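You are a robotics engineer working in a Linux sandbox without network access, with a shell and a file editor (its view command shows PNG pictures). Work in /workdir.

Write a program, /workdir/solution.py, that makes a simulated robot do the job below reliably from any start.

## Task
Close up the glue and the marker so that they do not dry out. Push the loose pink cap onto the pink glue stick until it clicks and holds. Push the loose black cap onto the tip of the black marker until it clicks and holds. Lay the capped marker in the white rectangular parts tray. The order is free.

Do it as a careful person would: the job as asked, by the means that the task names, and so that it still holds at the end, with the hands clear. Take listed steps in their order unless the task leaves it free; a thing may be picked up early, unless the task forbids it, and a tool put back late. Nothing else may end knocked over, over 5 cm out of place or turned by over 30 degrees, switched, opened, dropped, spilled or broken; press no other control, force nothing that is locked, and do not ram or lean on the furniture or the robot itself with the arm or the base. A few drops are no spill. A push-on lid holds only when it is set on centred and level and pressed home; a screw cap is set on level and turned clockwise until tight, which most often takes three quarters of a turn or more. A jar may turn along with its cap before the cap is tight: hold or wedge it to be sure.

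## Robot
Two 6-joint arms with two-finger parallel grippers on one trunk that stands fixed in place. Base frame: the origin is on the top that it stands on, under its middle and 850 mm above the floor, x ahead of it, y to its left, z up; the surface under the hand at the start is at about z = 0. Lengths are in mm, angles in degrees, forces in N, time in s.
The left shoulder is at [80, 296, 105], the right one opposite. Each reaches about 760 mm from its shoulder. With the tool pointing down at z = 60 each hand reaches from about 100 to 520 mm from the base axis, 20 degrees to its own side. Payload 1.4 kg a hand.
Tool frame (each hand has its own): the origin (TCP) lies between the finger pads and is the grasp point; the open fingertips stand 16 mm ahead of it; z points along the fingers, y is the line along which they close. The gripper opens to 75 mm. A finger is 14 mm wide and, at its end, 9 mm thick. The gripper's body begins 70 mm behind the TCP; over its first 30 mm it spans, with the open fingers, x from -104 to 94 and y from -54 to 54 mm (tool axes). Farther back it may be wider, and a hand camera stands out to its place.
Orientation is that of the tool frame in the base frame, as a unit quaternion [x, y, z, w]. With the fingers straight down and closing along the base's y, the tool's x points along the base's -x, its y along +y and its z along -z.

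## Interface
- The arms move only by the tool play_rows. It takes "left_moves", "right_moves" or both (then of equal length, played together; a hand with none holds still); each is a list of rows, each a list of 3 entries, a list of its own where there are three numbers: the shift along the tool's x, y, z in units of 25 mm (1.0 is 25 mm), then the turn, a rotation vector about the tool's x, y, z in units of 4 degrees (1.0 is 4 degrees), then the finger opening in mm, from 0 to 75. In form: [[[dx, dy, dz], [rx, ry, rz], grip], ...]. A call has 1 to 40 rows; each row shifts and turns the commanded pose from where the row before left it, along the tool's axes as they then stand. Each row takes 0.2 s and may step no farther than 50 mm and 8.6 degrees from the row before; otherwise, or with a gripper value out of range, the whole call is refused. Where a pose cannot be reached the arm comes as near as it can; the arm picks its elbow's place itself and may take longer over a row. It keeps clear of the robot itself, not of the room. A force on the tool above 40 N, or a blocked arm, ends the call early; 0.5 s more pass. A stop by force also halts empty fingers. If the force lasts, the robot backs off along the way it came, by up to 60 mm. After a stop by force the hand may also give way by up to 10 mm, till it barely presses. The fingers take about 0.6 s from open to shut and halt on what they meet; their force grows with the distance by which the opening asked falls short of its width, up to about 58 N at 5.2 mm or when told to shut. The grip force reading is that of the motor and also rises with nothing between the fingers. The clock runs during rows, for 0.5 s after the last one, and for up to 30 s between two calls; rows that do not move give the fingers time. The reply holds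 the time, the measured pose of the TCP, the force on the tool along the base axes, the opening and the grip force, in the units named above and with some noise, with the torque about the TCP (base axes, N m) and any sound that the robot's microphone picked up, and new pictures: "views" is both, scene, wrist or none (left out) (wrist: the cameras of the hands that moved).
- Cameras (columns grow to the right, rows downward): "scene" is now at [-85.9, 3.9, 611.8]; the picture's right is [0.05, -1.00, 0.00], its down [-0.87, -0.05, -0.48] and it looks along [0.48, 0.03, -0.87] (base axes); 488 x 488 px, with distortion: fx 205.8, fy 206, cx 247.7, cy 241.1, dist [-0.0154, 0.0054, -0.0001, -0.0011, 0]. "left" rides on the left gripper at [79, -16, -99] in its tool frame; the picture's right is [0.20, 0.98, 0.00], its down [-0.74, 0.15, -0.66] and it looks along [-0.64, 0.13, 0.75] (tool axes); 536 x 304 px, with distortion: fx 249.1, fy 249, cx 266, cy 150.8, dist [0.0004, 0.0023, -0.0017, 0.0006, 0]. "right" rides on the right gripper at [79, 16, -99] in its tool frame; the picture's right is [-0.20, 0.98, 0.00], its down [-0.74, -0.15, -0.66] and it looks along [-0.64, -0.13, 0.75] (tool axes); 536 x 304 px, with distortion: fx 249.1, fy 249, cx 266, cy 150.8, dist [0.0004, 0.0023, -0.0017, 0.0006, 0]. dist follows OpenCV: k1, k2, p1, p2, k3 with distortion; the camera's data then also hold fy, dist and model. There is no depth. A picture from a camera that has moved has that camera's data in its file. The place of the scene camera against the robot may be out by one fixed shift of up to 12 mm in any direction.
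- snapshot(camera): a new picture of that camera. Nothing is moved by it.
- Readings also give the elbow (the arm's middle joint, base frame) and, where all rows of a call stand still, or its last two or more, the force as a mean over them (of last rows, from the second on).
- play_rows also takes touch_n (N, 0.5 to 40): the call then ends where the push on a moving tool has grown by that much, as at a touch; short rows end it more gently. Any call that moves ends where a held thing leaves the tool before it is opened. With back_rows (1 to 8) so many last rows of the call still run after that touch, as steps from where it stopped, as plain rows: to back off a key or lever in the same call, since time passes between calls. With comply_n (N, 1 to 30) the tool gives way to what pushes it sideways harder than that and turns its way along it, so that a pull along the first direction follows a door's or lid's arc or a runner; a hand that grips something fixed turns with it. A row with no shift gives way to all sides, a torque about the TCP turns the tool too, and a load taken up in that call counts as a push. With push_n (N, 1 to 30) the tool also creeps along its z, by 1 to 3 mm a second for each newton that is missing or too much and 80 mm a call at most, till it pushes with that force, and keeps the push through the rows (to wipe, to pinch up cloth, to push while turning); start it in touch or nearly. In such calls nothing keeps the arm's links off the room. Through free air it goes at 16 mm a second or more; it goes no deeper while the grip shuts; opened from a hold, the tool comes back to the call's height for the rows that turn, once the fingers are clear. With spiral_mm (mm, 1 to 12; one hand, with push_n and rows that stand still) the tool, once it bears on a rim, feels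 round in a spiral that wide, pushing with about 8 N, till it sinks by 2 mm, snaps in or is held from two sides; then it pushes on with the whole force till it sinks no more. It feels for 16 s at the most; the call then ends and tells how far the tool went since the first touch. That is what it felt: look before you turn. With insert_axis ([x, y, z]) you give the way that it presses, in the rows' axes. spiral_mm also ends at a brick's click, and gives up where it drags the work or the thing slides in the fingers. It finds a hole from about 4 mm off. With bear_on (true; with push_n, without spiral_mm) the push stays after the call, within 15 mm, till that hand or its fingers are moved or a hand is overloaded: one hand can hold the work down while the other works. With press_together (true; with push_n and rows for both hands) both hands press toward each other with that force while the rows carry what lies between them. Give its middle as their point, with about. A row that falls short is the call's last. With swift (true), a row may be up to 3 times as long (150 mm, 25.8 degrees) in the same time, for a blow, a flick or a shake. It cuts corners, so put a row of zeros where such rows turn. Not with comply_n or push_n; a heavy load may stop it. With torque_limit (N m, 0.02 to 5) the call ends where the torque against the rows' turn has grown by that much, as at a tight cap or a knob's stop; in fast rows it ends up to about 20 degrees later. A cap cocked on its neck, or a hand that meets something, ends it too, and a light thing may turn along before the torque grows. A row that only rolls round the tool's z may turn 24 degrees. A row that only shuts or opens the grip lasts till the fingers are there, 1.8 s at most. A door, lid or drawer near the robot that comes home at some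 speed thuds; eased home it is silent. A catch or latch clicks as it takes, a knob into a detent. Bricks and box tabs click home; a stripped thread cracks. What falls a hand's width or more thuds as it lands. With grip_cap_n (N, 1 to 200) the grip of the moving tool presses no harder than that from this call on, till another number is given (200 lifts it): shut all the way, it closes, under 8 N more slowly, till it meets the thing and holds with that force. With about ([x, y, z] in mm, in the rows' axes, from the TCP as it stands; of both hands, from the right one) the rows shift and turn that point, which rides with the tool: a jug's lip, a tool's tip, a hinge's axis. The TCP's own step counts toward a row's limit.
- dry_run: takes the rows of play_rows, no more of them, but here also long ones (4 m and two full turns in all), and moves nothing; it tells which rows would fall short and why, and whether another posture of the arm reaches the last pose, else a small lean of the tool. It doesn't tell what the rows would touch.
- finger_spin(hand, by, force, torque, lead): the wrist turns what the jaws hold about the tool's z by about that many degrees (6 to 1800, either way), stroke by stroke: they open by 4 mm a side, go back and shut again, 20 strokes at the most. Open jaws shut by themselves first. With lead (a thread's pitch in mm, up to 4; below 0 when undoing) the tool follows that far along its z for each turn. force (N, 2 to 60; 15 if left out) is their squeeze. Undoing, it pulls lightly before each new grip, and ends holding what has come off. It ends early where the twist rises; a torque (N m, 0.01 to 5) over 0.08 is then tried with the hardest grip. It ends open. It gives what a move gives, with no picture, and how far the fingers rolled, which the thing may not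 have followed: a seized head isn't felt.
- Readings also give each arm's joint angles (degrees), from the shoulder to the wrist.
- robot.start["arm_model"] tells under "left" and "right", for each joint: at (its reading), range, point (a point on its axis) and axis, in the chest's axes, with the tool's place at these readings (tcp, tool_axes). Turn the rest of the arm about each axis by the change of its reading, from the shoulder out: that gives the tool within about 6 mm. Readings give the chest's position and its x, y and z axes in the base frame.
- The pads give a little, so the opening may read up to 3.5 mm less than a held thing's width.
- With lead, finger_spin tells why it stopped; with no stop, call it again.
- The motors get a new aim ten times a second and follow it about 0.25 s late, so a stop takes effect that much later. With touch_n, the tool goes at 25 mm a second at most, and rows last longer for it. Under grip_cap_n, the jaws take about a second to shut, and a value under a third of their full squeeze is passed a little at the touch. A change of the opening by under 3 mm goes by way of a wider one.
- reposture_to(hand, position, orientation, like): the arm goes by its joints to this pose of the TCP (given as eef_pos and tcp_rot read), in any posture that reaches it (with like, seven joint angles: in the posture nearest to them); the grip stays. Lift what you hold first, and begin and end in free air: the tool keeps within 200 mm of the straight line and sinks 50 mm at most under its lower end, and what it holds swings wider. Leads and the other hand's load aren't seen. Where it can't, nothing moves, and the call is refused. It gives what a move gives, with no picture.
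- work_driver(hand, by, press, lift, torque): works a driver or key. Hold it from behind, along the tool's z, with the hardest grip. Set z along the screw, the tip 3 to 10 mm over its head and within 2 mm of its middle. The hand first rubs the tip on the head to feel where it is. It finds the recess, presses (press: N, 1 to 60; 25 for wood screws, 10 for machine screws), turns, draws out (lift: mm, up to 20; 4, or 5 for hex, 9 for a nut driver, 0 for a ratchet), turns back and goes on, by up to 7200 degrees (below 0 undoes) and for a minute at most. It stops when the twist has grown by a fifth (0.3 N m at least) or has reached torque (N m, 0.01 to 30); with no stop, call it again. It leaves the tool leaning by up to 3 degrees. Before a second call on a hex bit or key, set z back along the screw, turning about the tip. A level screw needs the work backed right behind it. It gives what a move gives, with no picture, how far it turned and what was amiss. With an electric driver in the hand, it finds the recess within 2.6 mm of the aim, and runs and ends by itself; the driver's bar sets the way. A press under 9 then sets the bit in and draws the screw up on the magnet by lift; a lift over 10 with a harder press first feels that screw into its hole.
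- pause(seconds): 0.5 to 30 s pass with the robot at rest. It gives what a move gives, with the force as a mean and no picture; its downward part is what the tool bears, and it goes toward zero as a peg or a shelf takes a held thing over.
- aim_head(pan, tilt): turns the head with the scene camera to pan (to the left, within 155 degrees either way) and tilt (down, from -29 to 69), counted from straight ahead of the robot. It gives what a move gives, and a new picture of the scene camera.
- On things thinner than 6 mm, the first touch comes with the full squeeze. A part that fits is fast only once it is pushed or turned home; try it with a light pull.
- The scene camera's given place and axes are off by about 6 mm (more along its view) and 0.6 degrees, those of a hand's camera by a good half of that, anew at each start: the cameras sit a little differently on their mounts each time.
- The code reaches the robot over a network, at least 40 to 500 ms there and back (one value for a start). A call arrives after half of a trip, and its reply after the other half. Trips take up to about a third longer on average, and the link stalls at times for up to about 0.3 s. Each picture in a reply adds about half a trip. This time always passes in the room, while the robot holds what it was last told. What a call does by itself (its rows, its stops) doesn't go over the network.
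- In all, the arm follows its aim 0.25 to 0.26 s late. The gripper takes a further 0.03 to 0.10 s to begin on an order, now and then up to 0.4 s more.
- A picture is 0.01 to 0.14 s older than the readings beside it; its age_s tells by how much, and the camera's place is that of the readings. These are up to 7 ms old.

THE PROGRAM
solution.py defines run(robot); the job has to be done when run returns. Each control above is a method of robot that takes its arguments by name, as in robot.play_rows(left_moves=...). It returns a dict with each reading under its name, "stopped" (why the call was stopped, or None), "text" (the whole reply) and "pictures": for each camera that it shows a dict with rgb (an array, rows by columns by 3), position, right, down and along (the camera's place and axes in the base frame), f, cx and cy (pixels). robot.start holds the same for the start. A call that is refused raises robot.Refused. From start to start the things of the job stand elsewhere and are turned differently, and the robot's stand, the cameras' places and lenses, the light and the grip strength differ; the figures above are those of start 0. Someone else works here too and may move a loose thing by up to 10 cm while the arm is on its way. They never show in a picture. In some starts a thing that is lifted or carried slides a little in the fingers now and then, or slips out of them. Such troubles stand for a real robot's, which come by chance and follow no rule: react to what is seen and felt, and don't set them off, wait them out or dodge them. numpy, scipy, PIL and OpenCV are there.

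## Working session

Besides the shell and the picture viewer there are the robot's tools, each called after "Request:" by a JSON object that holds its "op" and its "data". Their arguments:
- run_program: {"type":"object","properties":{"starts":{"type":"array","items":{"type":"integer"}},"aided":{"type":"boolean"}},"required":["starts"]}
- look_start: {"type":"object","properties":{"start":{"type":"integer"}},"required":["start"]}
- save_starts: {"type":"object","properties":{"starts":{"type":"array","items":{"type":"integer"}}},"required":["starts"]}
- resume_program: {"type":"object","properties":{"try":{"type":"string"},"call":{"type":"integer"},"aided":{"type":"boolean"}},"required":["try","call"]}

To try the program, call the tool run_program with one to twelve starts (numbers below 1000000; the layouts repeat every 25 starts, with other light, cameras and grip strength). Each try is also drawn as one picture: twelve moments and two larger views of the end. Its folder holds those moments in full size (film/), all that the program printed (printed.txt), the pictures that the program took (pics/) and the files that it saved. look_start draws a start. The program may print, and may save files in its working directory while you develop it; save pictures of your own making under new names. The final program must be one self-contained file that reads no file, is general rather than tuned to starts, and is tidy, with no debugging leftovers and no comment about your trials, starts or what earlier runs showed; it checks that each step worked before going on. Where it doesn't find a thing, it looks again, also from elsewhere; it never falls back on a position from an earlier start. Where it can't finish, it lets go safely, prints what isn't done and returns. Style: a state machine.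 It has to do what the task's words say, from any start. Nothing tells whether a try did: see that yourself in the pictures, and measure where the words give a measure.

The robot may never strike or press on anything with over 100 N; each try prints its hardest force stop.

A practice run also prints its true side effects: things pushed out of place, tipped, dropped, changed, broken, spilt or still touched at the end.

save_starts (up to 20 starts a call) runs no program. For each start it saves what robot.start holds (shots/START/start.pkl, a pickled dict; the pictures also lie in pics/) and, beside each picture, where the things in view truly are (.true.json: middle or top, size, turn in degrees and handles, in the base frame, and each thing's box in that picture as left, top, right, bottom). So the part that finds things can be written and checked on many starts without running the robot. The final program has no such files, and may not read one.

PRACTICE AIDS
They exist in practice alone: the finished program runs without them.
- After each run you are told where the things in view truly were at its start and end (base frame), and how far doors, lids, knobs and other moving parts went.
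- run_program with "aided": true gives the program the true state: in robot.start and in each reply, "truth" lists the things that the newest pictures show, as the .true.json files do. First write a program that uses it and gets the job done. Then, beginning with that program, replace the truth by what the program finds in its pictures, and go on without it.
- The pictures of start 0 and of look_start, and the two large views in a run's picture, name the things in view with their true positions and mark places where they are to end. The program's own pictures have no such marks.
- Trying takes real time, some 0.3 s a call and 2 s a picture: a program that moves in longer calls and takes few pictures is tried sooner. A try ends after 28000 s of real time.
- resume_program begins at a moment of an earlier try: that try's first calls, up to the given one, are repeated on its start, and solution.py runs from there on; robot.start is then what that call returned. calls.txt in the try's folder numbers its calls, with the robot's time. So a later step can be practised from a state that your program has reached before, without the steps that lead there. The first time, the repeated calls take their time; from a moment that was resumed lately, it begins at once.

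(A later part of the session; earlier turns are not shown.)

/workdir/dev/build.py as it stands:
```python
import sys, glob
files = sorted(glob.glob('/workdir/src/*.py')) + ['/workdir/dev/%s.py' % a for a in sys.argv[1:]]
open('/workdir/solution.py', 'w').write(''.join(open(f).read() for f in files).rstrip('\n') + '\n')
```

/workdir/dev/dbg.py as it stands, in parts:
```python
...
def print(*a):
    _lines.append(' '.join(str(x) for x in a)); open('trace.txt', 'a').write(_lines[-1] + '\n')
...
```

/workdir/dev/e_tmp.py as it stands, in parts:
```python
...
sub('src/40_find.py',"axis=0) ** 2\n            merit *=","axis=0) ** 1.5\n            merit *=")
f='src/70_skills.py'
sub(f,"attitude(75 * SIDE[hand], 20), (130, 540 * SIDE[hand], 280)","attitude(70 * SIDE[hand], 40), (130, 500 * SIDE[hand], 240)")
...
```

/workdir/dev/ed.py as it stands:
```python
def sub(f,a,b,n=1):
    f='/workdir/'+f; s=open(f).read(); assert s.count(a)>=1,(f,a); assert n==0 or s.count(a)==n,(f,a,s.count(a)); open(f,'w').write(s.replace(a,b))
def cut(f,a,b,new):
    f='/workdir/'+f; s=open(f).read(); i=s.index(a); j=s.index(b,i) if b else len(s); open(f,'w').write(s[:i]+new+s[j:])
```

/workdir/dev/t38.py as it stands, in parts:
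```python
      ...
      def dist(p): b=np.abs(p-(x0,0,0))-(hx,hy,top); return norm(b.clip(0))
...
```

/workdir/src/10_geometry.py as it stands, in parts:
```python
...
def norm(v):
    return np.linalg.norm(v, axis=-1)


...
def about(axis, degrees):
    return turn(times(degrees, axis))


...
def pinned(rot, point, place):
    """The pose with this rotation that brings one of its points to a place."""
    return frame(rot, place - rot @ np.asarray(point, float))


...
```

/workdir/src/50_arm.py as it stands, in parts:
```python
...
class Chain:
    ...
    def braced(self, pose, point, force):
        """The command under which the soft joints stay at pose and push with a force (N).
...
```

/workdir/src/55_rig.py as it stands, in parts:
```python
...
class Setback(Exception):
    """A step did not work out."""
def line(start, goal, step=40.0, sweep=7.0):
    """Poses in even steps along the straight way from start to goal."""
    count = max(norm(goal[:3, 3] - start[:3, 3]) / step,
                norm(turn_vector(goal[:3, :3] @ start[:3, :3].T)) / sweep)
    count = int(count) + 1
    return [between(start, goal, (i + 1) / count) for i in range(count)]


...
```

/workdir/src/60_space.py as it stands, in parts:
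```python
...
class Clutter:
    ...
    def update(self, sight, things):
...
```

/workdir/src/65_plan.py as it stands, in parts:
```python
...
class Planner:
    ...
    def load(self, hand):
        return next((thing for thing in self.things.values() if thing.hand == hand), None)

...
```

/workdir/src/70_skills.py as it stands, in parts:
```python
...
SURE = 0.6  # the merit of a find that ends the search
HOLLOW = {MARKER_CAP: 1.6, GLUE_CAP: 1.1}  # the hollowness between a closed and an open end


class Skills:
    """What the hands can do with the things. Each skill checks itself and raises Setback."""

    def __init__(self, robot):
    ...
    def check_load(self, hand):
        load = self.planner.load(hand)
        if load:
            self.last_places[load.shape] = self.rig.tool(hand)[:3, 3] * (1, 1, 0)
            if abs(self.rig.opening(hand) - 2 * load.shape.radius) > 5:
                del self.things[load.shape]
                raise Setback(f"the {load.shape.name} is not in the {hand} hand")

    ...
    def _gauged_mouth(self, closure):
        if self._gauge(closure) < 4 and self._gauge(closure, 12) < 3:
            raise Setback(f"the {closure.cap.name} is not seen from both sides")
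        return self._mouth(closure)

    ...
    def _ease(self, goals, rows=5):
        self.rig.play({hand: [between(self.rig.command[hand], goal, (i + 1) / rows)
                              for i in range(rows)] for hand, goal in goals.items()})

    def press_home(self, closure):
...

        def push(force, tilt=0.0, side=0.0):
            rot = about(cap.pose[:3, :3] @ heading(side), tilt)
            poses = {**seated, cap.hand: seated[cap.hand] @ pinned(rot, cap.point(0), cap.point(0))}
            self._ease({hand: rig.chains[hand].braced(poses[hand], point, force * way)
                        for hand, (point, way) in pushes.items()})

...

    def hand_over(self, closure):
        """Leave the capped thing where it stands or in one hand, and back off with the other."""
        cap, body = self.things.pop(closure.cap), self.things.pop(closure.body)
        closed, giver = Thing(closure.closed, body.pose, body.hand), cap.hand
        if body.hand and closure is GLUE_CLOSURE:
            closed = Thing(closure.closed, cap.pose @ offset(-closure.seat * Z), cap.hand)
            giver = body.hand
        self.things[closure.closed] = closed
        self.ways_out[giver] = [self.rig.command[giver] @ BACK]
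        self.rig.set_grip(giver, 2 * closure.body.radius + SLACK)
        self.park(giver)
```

Request:
{"op": "resume_program", "data": {"try": "031_start84", "call": 110, "aided": true}}

```text
start 84: the program ran to its end; ended at 166 s after 16 calls; force stops 0; side effects: marker is still touched; marker/cap is still touched; picture: runs/033_start84/film.png
truly, at the start (base frame, mm): glue stick middle [320.0, 62.0, 44.0], turned -97.0 degrees; marker middle [290.0, 179.0, 8.0], turned 0.0 degrees; piece tray top [506.0, 122.0, 4.0], turned 168.0 degrees; coffee spoon middle [445.0, 393.0, 93.0], turned -111.0 degrees; marker cap middle [320.0, 241.0, 18.0], turned -90.0 degrees; suction tool middle [525.0, -308.0, 60.0], turned -152.0 degrees; cup lid middle [457.0, 440.0, 120.0], turned -100.0 degrees; lid stopper middle [438.0, 448.0, 132.0], turned to 0.0 degrees (shut 0.0, open 80.0); cup middle [452.0, 432.0, 76.0], turned -100.0 degrees; cup pallet middle [250.0, -305.0, 25.0], turned -90.0 degrees; lid stopper middle [555.0, 429.0, 132.0], turned to 0.0 degrees (shut 0.0, open 80.0); cup lid middle [570.0, 443.0, 120.0], turned -54.0 degrees; stepped puzzle piece middle [411.0, -112.0, 3.0], turned -174.0 degrees; cup middle [573.0, 434.0, 76.0], turned -54.0 degrees; puzzle tray middle [506.0, 122.0, 6.0], turned 168.0 degrees; cup pallet middle [510.0, 494.0, 26.0], turned -90.0 degrees
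truly, at the end (base frame, mm): glue stick middle [320.0, 62.0, 44.0], turned -97.0 degrees; marker middle [227.0, 86.0, 91.0], turned 167.0 degrees; piece tray top [506.0, 122.0, 4.0], turned 168.0 degrees; marker cap middle [213.0, 53.0, 129.0], turned 157.0 degrees; glue cap middle [270.0, -90.0, 19.0], turned -90.0 degrees; L-shaped puzzle piece middle [399.0, -14.0, 3.0], turned -172.0 degrees; puzzle tile middle [435.0, -59.0, 3.0], turned -84.0 degrees; stepped puzzle piece middle [411.0, -112.0, 3.0], turned -174.0 degrees; puzzle tray middle [506.0, 122.0, 6.0], turned 168.0 degrees; cup pallet middle [250.0, -305.0, 25.0], turned -90.0 degrees; puzzle bar middle [579.0, 12.0, 3.0], turned -178.0 degrees; coffee spoon middle [445.0, 393.0, 93.0], turned -111.0 degrees; puzzle bar middle [588.0, -96.0, 3.0], turned -176.0 degrees; cup middle [452.0, 432.0, 76.0], turned -100.0 degrees; cup lid middle [457.0, 440.0, 120.0], turned -100.0 degrees
truly, parts that move: lid stopper turns from 0 (shut) to 80 (open) degrees: 0 at the start, 0 to 0 on the way, 0 at the end; lid stopper turns from 0 (shut) to 80 (open) degrees: 0 at the start, 0 to 0 on the way, 0 at the end; lid stopper turns from 0 (shut) to 80 (open) degrees: 0 at the start, 0 to 0 on the way, 0 at the end
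press False [[-3.3, -7.6, 8.6], [2.4, 7.3, -8.8]] | press False [[-0.7, -10.3, 5.3], [5.1, 7.0, -7.6]] | press False [[-1.6, -8.7, 9.8], [5.0, 6.8, -9.4]] | press False [[-2.7, -10.3, 13.3], [4.5, 10.3, -12.5]] | press False [[-1.4, -15.3, 16.8], [-0.9, 16.1, -18.1]] | press False [[-1.3, -14.5, 11.9], [1.2, 12.2, -13.5]] | press False [[0.4, -12.1, 12.7], [1.9, 11.6, -14.4]] | press False [[-3.2, -8.4, 11.6], [3.5, 9.8, -11.0]] | press False [[-2.0, -12.1, 10.3], [4.9, 10.0, -12.5]] | press False [[-2.6, -10.2, 14.9], [3.1, 11.3, -13.8]] | press False [[-0.7, -7.3, 12.6], [2.9, 9.4, -13.4]] | press False [[-3.0, -8.7, 11.8], [2.6, 10.1, -12.8]] | ! 164.1 None ['heard: snap'] | press True [[-3.4, -15.1, 11.1], [4.3, 11.5, -12.9]] | press True [[2.4, -7.4, 0.7], [1.5, 3.1, -1.2]] | fit 0 ['black cap', 'marker'] 4 l1:0.91/67 r0:0.86/32 r1:0.92/48 l0:0. | fit 1 ['black cap', 'marker'] 20 l1:0.91/67 r0:0.92/33 r1:0.92/47 l0:0 | mouth [92.4  0.3  6.4]
```

```bash
cd /workdir/dev; cat > /tmp/e.py <<'E'
from ed import *
cut('src/70_skills.py','        def push(force, tilt=0.0, side=0.0):','    def hand_over(self, closure):','''        def push(force, sway, nod):
            rot = about(np.cross(Y, cap.axis), sway) @ about(Y, nod)
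            poses = {**seated, cap.hand: seated[cap.hand] @ pinned(rot, cap.point(0), cap.point(0))}
            self._ease({hand: rig.chains[hand].braced(poses[hand], point, force * way)
                        for hand, (point, way) in pushes.items()})

        for force, *tilt in PRESSINGS:
            if not rig.clicked:
                push(force, *tilt)
            if rig.clicked:
                break
        push(1, *tilt)
        if self._gauged_mouth(closure)[0] > closure.seat + 4 or not rig.clicked:
            raise Setback(f"the {closure.cap.name} does not click and hold")

''')
sub('src/70_skills.py','''closed and an open end
''','''closed and an open end

# How a cap is pressed, in turn: the force (N), and its tilt across and about the fingers' line.
PRESSINGS = [*itertools.product((5, 9, 13, 18), [0], [0]),
             *itertools.product([18], (0, 3, -3), (-4, -8, -4, 0, 4, 8, 4, 0))]
''')
E
PYTHONPATH=.:$PYTHONPATH python /tmp/e.py; awk 'length>100' ../src/*.py; python mkres.py 028_start47 59 283; python build.py dbg res
```

```text
(no output)
```

Request:
{"op": "resume_program", "data": {"try": "028_start47", "call": 156, "aided": true}}

```text
start 47: the program ran to its end; ended at 334 s after 29 calls; force stops 0; side effects: marker/cap is still touched; picture: runs/034_start47/film.png
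truly, at the start (base frame, mm): glue stick middle [188.0, -102.0, 44.0], turned -154.0 degrees; marker middle [290.0, 129.0, 8.0], turned 0.0 degrees; piece tray top [572.0, 156.0, 6.0], turned -17.0 degrees; coffee spoon middle [445.0, 343.0, 93.0], turned -111.0 degrees; marker cap middle [320.0, 191.0, 18.0], turned -90.0 degrees; suction tool middle [525.0, -358.0, 60.0], turned -152.0 degrees; stepped puzzle piece middle [411.0, -162.0, 3.0], turned -174.0 degrees; cup lid middle [457.0, 390.0, 120.0], turned -100.0 degrees; lid stopper middle [438.0, 398.0, 132.0], turned to 0.0 degrees (shut 0.0, open 80.0); cup pallet middle [250.0, -355.0, 25.0], turned -90.0 degrees; cup middle [452.0, 382.0, 76.0], turned -100.0 degrees; puzzle tile middle [435.0, -109.0, 3.0], turned -84.0 degrees; glue cap middle [270.0, -140.0, 19.0], turned -90.0 degrees; lid stopper middle [555.0, 379.0, 132.0], turned to 0.0 degrees (shut 0.0, open 80.0); puzzle tray middle [572.0, 156.0, 8.0], turned -17.0 degrees; cup lid middle [570.0, 393.0, 120.0], turned -54.0 degrees
truly, at the end (base frame, mm): glue stick middle [188.0, -102.0, 44.0], turned -154.0 degrees; marker middle [608.0, -359.0, 8.0], turned 143.0 degrees; piece tray top [572.0, 156.0, 6.0], turned -17.0 degrees; marker cap middle [351.0, 23.0, 116.0], turned -74.0 degrees; puzzle tile middle [435.0, -109.0, 3.0], turned -84.0 degrees; puzzle bar middle [579.0, -38.0, 3.0], turned -178.0 degrees; puzzle tray middle [572.0, 156.0, 8.0], turned -17.0 degrees; puzzle bar middle [588.0, -146.0, 3.0], turned -176.0 degrees; coffee spoon middle [445.0, 343.0, 93.0], turned -111.0 degrees; cup middle [452.0, 382.0, 76.0], turned -100.0 degrees; cup lid middle [457.0, 390.0, 120.0], turned -100.0 degrees; lid stopper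 middle [438.0, 398.0, 132.0], turned to 0.0 degrees (shut 0.0, open 80.0); cup pallet middle [250.0, -355.0, 25.0], turned -90.0 degrees; suction tool middle [525.0, -358.0, 60.0], turned -152.0 degrees; cup pallet middle [510.0, 444.0, 26.0], turned -90.0 degrees
truly, parts that move: lid stopper turns from 0 (shut) to 80 (open) degrees: 0 at the start, 0 to 0 on the way, 0 at the end; lid stopper turns from 0 (shut) to 80 (open) degrees: 0 at the start, 0 to 0 on the way, 0 at the end; lid stopper turns from 0 (shut) to 80 (open) degrees: 0 at the start, 0 to 0 on the way, 0 at the end
press False [[-4.8, 1.6, 1.5], [8.1, -0.6, -1.2]] | press False [[-5.5, 3.4, 0.8], [11.6, -1.1, -2.1]] | press False [[-7.3, 1.7, 4.1], [8.2, -1.2, -3.9]] | press False [[-13.4, 0.1, 6.1], [14.7, -2.3, -4.9]] | press False [[-12.6, 4.5, 5.5], [14.2, -2.5, -5.3]] | press False [[-9.8, 4.5, 4.4], [13.7, -1.7, -4.9]] | press False [[-11.6, -2.1, 3.8], [13.1, -0.6, -6.3]] | press False [[-13.3, -2.4, 4.4], [13.0, -0.5, -5.4]] | press False [[-13.4, -1.5, 4.2], [13.6, -2.3, -5.3]] | press False [[-13.0, -0.6, 4.7], [10.4, -1.3, -5.9]] | press False [[-12.4, 6.0, 4.9], [10.4, -2.7, -5.4]] | press False [[-11.8, 4.7, 5.2], [11.1, -3.1, -5.5]] | press False [[-12.1, 2.0, 3.2], [10.0, -1.8, -4.8]] | press False [[-10.1, 3.5, 6.5], [8.9, -0.4, -6.7]] | press False [[-12.8, -2.5, 5.3], [10.5, 0.6, -5.2]] | press False [[-12.9, -0.6, 4.0], [10.2, -0.8, -6.0]] | press False [[-12.6, 1.3, 6.5], [9.8, -2.1, -6.5]] | press False [[-13.7, -0.5, 4.7], [11.6, -1.9, -5.9]] | press False [[-11.3, 5.5, 4.6], [11.0, -2.4, -5.6]] | press False [[-11.2, 4.5, 4.9], [10.9, -2.1, -5.6]] | press False [[-11.8, 3.3, 4.2], [11.4, -1.6, -4.6]] | press False [[-12.4, 2.0, 3.4], [10.7, -0.3, -5.1]] | press False [[-13.0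, -2.4, 3.7], [11.5, 0.2, -4.6]] | press False [[-13.4, -3.0, 2.9], [10.9, -0.5, -5.2]] | press False [[-13.2, -2.4, 4.1], [11.8, -1.7, -4.1]] | press False [[-11.2, -0.9, 4.7], [11.3, -2.6, -5.4]] | press False [[-13.1, 4.5, 3.6], [11.6, -2.4, -4.4]] | press False [[-12.5, 3.5, 4.6], [12.0, -1.8, -5.1]] | press False [[-1.5, -2.5, -2.3], [-1.8, 0.6, -0.5]] | the marker is not in the left hand
```

```bash
cd /workdir/dev; python mkres.py 031_start84 54 144; python build.py dbg res
```

```text
(no output)
```

Request:
{"op": "resume_program", "data": {"try": "031_start84", "call": 110, "aided": true}}

```text
start 84: the program ran to its end; ended at 158 s after 11 calls; force stops 0; side effects: marker is still touched; marker/cap is still touched; picture: runs/035_start84/film.png
truly, at the start (base frame, mm): glue stick middle [320.0, 62.0, 44.0], turned -97.0 degrees; marker middle [290.0, 179.0, 8.0], turned 0.0 degrees; piece tray top [506.0, 122.0, 4.0], turned 168.0 degrees; coffee spoon middle [445.0, 393.0, 93.0], turned -111.0 degrees; marker cap middle [320.0, 241.0, 18.0], turned -90.0 degrees; suction tool middle [525.0, -308.0, 60.0], turned -152.0 degrees; cup lid middle [457.0, 440.0, 120.0], turned -100.0 degrees; lid stopper middle [438.0, 448.0, 132.0], turned to 0.0 degrees (shut 0.0, open 80.0); cup middle [452.0, 432.0, 76.0], turned -100.0 degrees; cup pallet middle [250.0, -305.0, 25.0], turned -90.0 degrees; lid stopper middle [555.0, 429.0, 132.0], turned to 0.0 degrees (shut 0.0, open 80.0); cup lid middle [570.0, 443.0, 120.0], turned -54.0 degrees; stepped puzzle piece middle [411.0, -112.0, 3.0], turned -174.0 degrees; cup middle [573.0, 434.0, 76.0], turned -54.0 degrees; puzzle tray middle [506.0, 122.0, 6.0], turned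 168.0 degrees; cup pallet middle [510.0, 494.0, 26.0], turned -90.0 degrees
truly, at the end (base frame, mm): glue stick middle [320.0, 62.0, 44.0], turned -97.0 degrees; marker middle [228.0, 86.0, 91.0], turned 167.0 degrees; piece tray top [506.0, 122.0, 4.0], turned 168.0 degrees; marker cap middle [214.0, 53.0, 128.0], turned 156.0 degrees; glue cap middle [270.0, -90.0, 19.0], turned -90.0 degrees; L-shaped puzzle piece middle [399.0, -14.0, 3.0], turned -172.0 degrees; puzzle tile middle [435.0, -59.0, 3.0], turned -84.0 degrees; stepped puzzle piece middle [411.0, -112.0, 3.0], turned -174.0 degrees; puzzle tray middle [506.0, 122.0, 6.0], turned 168.0 degrees; cup pallet middle [250.0, -305.0, 25.0], turned -90.0 degrees; puzzle bar middle [579.0, 12.0, 3.0], turned -178.0 degrees; coffee spoon middle [445.0, 393.0, 93.0], turned -111.0 degrees; puzzle bar middle [588.0, -96.0, 3.0], turned -176.0 degrees; cup middle [452.0, 432.0, 76.0], turned -100.0 degrees; cup lid middle [457.0, 440.0, 120.0], turned -100.0 degrees
truly, parts that move: lid stopper turns from 0 (shut) to 80 (open) degrees: 0 at the start, 0 to 0 on the way, 0 at the end; lid stopper turns from 0 (shut) to 80 (open) degrees: 0 at the start, 0 to 0 on the way, 0 at the end
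press False [[-3.8, -8.2, 8.4], [1.6, 7.0, -9.4]] | press False [[0.4, -9.3, 6.0], [5.7, 5.1, -8.2]] | press False [[-2.3, -7.4, 9.8], [2.6, 9.1, -9.8]] | press False [[-3.1, -10.6, 13.1], [7.3, 11.1, -13.3]] | press False [[-0.8, -13.2, 13.2], [5.1, 11.0, -13.0]] | press False [[-2.7, -9.8, 12.8], [5.0, 9.7, -13.7]] | press False [[-3.0, -9.0, 13.8], [2.6, 9.5, -13.1]] | ! 156.0 None ['heard: snap'] | press True [[-2.2, -10.8, 12.6], [-0.2, 11.7, -15.7]] | press True [[-0.4, -1.3, 1.0], [1.5, 2.7, -1.1]] | fit 0 ['black cap', 'marker'] 4 l1:0.92/69 r0:0.78/28 r1:0.98/49 l0:0. | mouth [92.6  0.3  5. ]
```

```bash
cd /workdir/dev; cat > /tmp/e.py <<'E'
from ed import *
sub('src/70_skills.py','''                        for hand, (point, way) in pushes.items()})

        for force''','''                        for hand, (point, way) in pushes.items()})
            for hand in pushes:
                self.check_load(hand)

        for force''')
E
PYTHONPATH=.:$PYTHONPATH python /tmp/e.py; grep -l "pop" ../runs/0[23]*/trace.txt; cat > t68.py <<'E'
# end state from the last truth in each log
import glob,pickle,re,sys,numpy as np
for d in sorted(glob.glob('/workdir/runs/*_start*')):
    if int(d.split('/')[-1][:3])<int(sys.argv[1]): continue
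    try: L=pickle.load(open(d+'/log.pkl','rb'))
    except Exception: continue
    t={}; dist=[]
    for r,c,hs in L:
        u={x['name']:x for x in r.get('truth',[])}; t.update(u)
        if 'marker' in u and 'marker cap' in u: dist.append(np.linalg.norm(np.subtract(u['marker']['centre'],u['marker cap']['centre'])))
    if 'marker' not in t or 'puzzle tray' not in t: continue
    m,tr=t['marker'],t['puzzle tray']; dz=m['foot_top_z'][0]-tr['foot_top_z'][0]
    odd=abs(np.mean(dist[-4:])-52.1)>.9 or abs(m['centre'][2]-tr['centre'][2]-5.7)>1.4
    if odd: print(d[14:],'d%.1f'%np.mean(dist[-4:]),'mk',m['centre'],m['tilt'],m['foot_top_z'],'tray',tr['centre'],tr['tilt'],tr['foot_top_z'])
E
python t68.py 26
```

```text
../runs/023_start9/trace.txt
../runs/028_start40/trace.txt
026_start27 d382.6 mk [240.0, 333.0, 185.0] 107 [157.0, 213.0] tray [497.0, 194.0, 6.0] 0 [0.0, 12.0]
027_start34 d536.0 mk [337.0, 262.0, 8.0] 90 [-2.0, 18.0] tray [506.0, 122.0, 6.0] 0 [0.0, 13.0]
028_start40 d52.5 mk [522.0, 144.0, 14.0] 89 [1.0, 26.0] tray [517.0, 140.0, 6.0] 0 [0.0, 12.0]
028_start47 d54.7 mk [579.0, 152.0, 14.0] 91 [4.0, 24.0] tray [572.0, 155.0, 8.0] 2 [0.0, 16.0]
029_start67 d52.4 mk [452.0, 211.0, 16.0] 87 [1.0, 30.0] tray [452.0, 220.0, 8.0] 2 [0.0, 16.0]
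029_start78 d53.1 mk [540.0, 148.0, 12.0] 90 [2.0, 22.0] tray [541.0, 150.0, 6.0] 0 [0.0, 12.0]
030_start52 d253.9 mk [448.0, 292.0, 8.0] 90 [-1.0, 17.0] tray [497.0, 194.0, 6.0] 0 [0.0, 12.0]
030_start53 d53.0 mk [544.0, 156.0, 12.0] 90 [3.0, 21.0] tray [542.0, 150.0, 6.0] 0 [0.0, 12.0]
030_start57 d167.0 mk [292.0, 181.0, 8.0] 90 [-1.0, 18.0] tray [577.0, 163.0, 6.0] 0 [0.0, 12.0]
030_start59 d255.1 mk [183.0, 26.0, 8.0] 90 [-3.0, 19.0] tray [506.0, 122.0, 6.0] 0 [0.0, 13.0]
031_start79 d53.0 mk [573.0, 62.0, 14.0] 91 [3.0, 25.0] tray [556.0, 65.0, 8.0] 1 [0.0, 16.0]
031_start84 d54.1 mk [519.0, 122.0, 12.0] 90 [1.0, 23.0] tray [506.0, 121.0, 6.0] 0 [0.0, 13.0]
031_start85 d51.9 mk [572.0, 102.0, 16.0] 90 [5.0, 27.0] tray [572.0, 100.0, 8.0] 2 [0.0, 17.0]
033_start84 d52.0 mk [227.0, 86.0, 91.0] 43 [42.0, 141.0] tray [506.0, 122.0, 6.0] 0 [0.0, 13.0]
034_start47 d468.8 mk [608.0, -359.0, 8.0] 90 [-3.0, 19.0] tray [572.0, 156.0, 8.0] 2 [0.0, 16.0]
035_start84 d52.0 mk [228.0, 86.0, 91.0] 44 [42.0, 140.0] tray [506.0, 122.0, 6.0] 0 [0.0, 13.0]
```

```bash
cd /workdir/dev; cat > /tmp/a.py <<'E'
import pickle,numpy as np
for d in ('031_start85','029_start67','028_start40'):
    L=pickle.load(open(f'/workdir/runs/{d}/log.pkl','rb')); last=None
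    for r,c,hs in L:
        u={x['name']:x for x in r.get('truth',[])}
        if 'marker' in u and u['marker']['centre'][0]>430 and u['marker']['centre'][2]<20:
            s=str([(u[n]['centre'],u[n]['yaw'],u[n]['tilt']) for n in ('marker','marker cap') if n in u])
            if s!=last: print(d,r['time_s'],s); last=s
    print([(n,u[n]['size'],u[n]['centre'],u[n]['yaw']) for n in ('marker','marker cap','puzzle tray') if n in u])
E
python /tmp/a.py | cut -c1-200; grep -A12 "^LAY" ../runs/029_start67/trace.txt | grep "fit\|spare" | cut -c1-80;  grep -A12 "^LAY" ../runs/028_start40/trace.txt | grep "fit\|spare" | cut -c1-80
```

```text
031_start85 145.2 [([572.0, 102.0, 19.0], 138.0, 91), ([539.0, 61.0, 17.0], -83.0, 91)]
031_start85 146.0 [([572.0, 102.0, 17.0], 138.0, 91), ([539.0, 61.0, 15.0], -83.0, 91)]
031_start85 146.8 [([572.0, 101.0, 16.0], 138.0, 91), ([539.0, 61.0, 14.0], -80.0, 91)]
031_start85 147.8 [([572.0, 102.0, 16.0], 140.0, 90), ([539.0, 62.0, 14.0], 147.0, 90)]
031_start85 149.8 [([572.0, 102.0, 16.0], 140.0, 90), ([539.0, 62.0, 15.0], 147.0, 90)]
031_start85 163.6 [([572.0, 102.0, 16.0], 140.0, 90)]
031_start85 213.5 [([572.0, 102.0, 16.0], 140.0, 90), ([539.0, 62.0, 15.0], 147.0, 90)]
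031_start85 242.4 [([572.0, 102.0, 16.0], 140.0, 90)]
[('marker', [16.0, 16.0, 117.0], [572.0, 102.0, 16.0], 140.0)]
029_start67 175.0 [([452.0, 211.0, 17.0], 32.0, 88), ([427.0, 256.0, 18.0], -138.0, 88)]
029_start67 175.8 [([452.0, 211.0, 15.0], 32.0, 87), ([427.0, 257.0, 17.0], -137.0, 87)]
029_start67 176.7 [([452.0, 211.0, 16.0], 33.0, 87), ([427.0, 257.0, 17.0], -137.0, 87)]
[('marker', [16.0, 16.0, 117.0], [452.0, 211.0, 16.0], 33.0), ('marker cap', [19.0, 16.0, 35.0], [427.0, 257.0, 17.0], -137.0), ('puzzle tray', [150.0, 110.0, 12.0], [452.0, 220.0, 8.0], -33.0)]
028_start40 247.5 [([520.0, 144.0, 19.0], 149.0, 90), ([493.0, 99.0, 18.0], 145.0, 90)]
028_start40 248.3 [([520.0, 144.0, 19.0], 149.0, 90), ([493.0, 100.0, 18.0], 145.0, 90)]
028_start40 249.2 [([520.0, 144.0, 18.0], 149.0, 90), ([493.0, 100.0, 17.0], 145.0, 90)]
028_start40 250.0 [([520.0, 144.0, 17.0], 149.0, 90), ([493.0, 100.0, 16.0], 145.0, 90)]
028_start40 251.0 [([522.0, 144.0, 14.0], 151.0, 89), ([495.0, 99.0, 14.0], 59.0, 89)]
028_start40 268.3 [([522.0, 144.0, 14.0], 151.0, 89)]
028_start40 275.9 [([522.0, 144.0, 14.0], 151.0, 89), ([495.0, 99.0, 14.0], 59.0, 89)]
028_start40 284.7 [([522.0, 144.0, 14.0], 151.0, 89)]
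028_start40 298.7 [([522.0, 144.0, 14.0], 151.0, 89), ([495.0, 99.0, 14.0], 59.0, 89)]
028_start40 438.6 [([522.0, 144.0, 14.0], 151.0, 89)]
[('marker', [16.0, 16.0, 117.0], [522.0, 144.0, 14.0], 151.0)]
  fit 31 ['tray', 'capped marker'] 30 l1:0.95/105 l0:0.87/144 l[-3.2  4.1 -0.1 -
  fit 32 ['tray', 'capped marker'] 7 l1:0.94/102 l0:0.74/106 l[-0.6  1.1 -1.1 -2
  fit 33 ['capped marker', 'tray'] 15 l0:0.79/152 l1:0.92/192 l[-2.2  6.  -0.9 -
  spare 7.8
  fit 45 ['tray', 'capped marker'] 30 l1:0.94/104 l0:0.85/135 l[ 2.5  9.8  1.2  
  fit 46 ['tray', 'capped marker'] 30 l1:0.94/104 l0:0.85/135 l[ 2.5  9.8  1.2  
  fit 47 ['tray', 'capped marker'] 60 l1:0.94/104 l0:0.85/135 l[ 2.5  9.8  1.2  
  fit 48 ['tray', 'capped marker'] 30 l1:0.94/104 l0:0.86/136 l[ 2.5  9.8  1.2  
  fit 49 ['tray', 'capped marker'] 7 l1:0.95/105 l0:0.81/127 l[ 2.9  7.5  1.4  0
  fit 50 ['capped marker', 'tray'] 15 l0:0.84/161 l1:0.90/178 l[ 0.3  7.1  1.9  
  spare 6.5
```

```bash
cd /workdir; ls; ls src bak dev | head -150; wc -l src/*.py
```

```text
bak
dev
pics
runs
shots
solution.py
src
start0
bak:
src_016
src_018
src_018b
src_021
src_024
src_026
src_028
src_030
src_031

dev:
a2.py
base.py
bench.pkl
bench.py
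build.py
cam.py
dbg.py
dims.py
drop.py
e1.py
e2.py
e3.py
e4.py
e5.py
e6.py
e7.py
e8.py
e9.py
e_tmp.py
ed.py
fb.py
fing.py
fing2.py
kin.py
lg.py
mkdrop.py
mkres.py
mont.py
res.py
rf.py
sim.py
t1.py
t10.py
t11.py
t12.py
t13.py
t14.py
t15.py
t2.py
t20.py
t21.py
t22.py
t23.py
t24.py
t25.py
t26.py
t27.py
t3.py
t30.py
t31.py
t32.py
t33.py
t34.py
t35.py
t36.py
t37.py
t38.py
t39.py
t4.py
t40.py
t41.py
t42.py
t43.py
t44.py
t45.py
t46.py
t47.py
t48.py
t49.py
t5.py
t50.py
t51.py
t52.py
t53.py
t54.py
t55.py
t56.py
t57.py
t58.py
t59.py
t6.py
t60.py
t61.py
t62.py
t63.py
t64.py
t65.py
t66.py
t67.py
t68.py
t7.py
t8.py
t9.py
tools.py
tr.py
zf.py

src:
00_head.py
10_geometry.py
20_shapes.py
30_vision.py
35_fit.py
40_find.py
50_arm.py
55_rig.py
60_space.py
65_plan.py
70_skills.py
80_job.py
    17 src/00_head.py
   109 src/10_geometry.py
   135 src/20_shapes.py
   215 src/30_vision.py
   224 src/35_fit.py
   124 src/40_find.py
   117 src/50_arm.py
   107 src/55_rig.py
   115 src/60_space.py
   327 src/65_plan.py
   412 src/70_skills.py
   232 src/80_job.py
  2134 total
```

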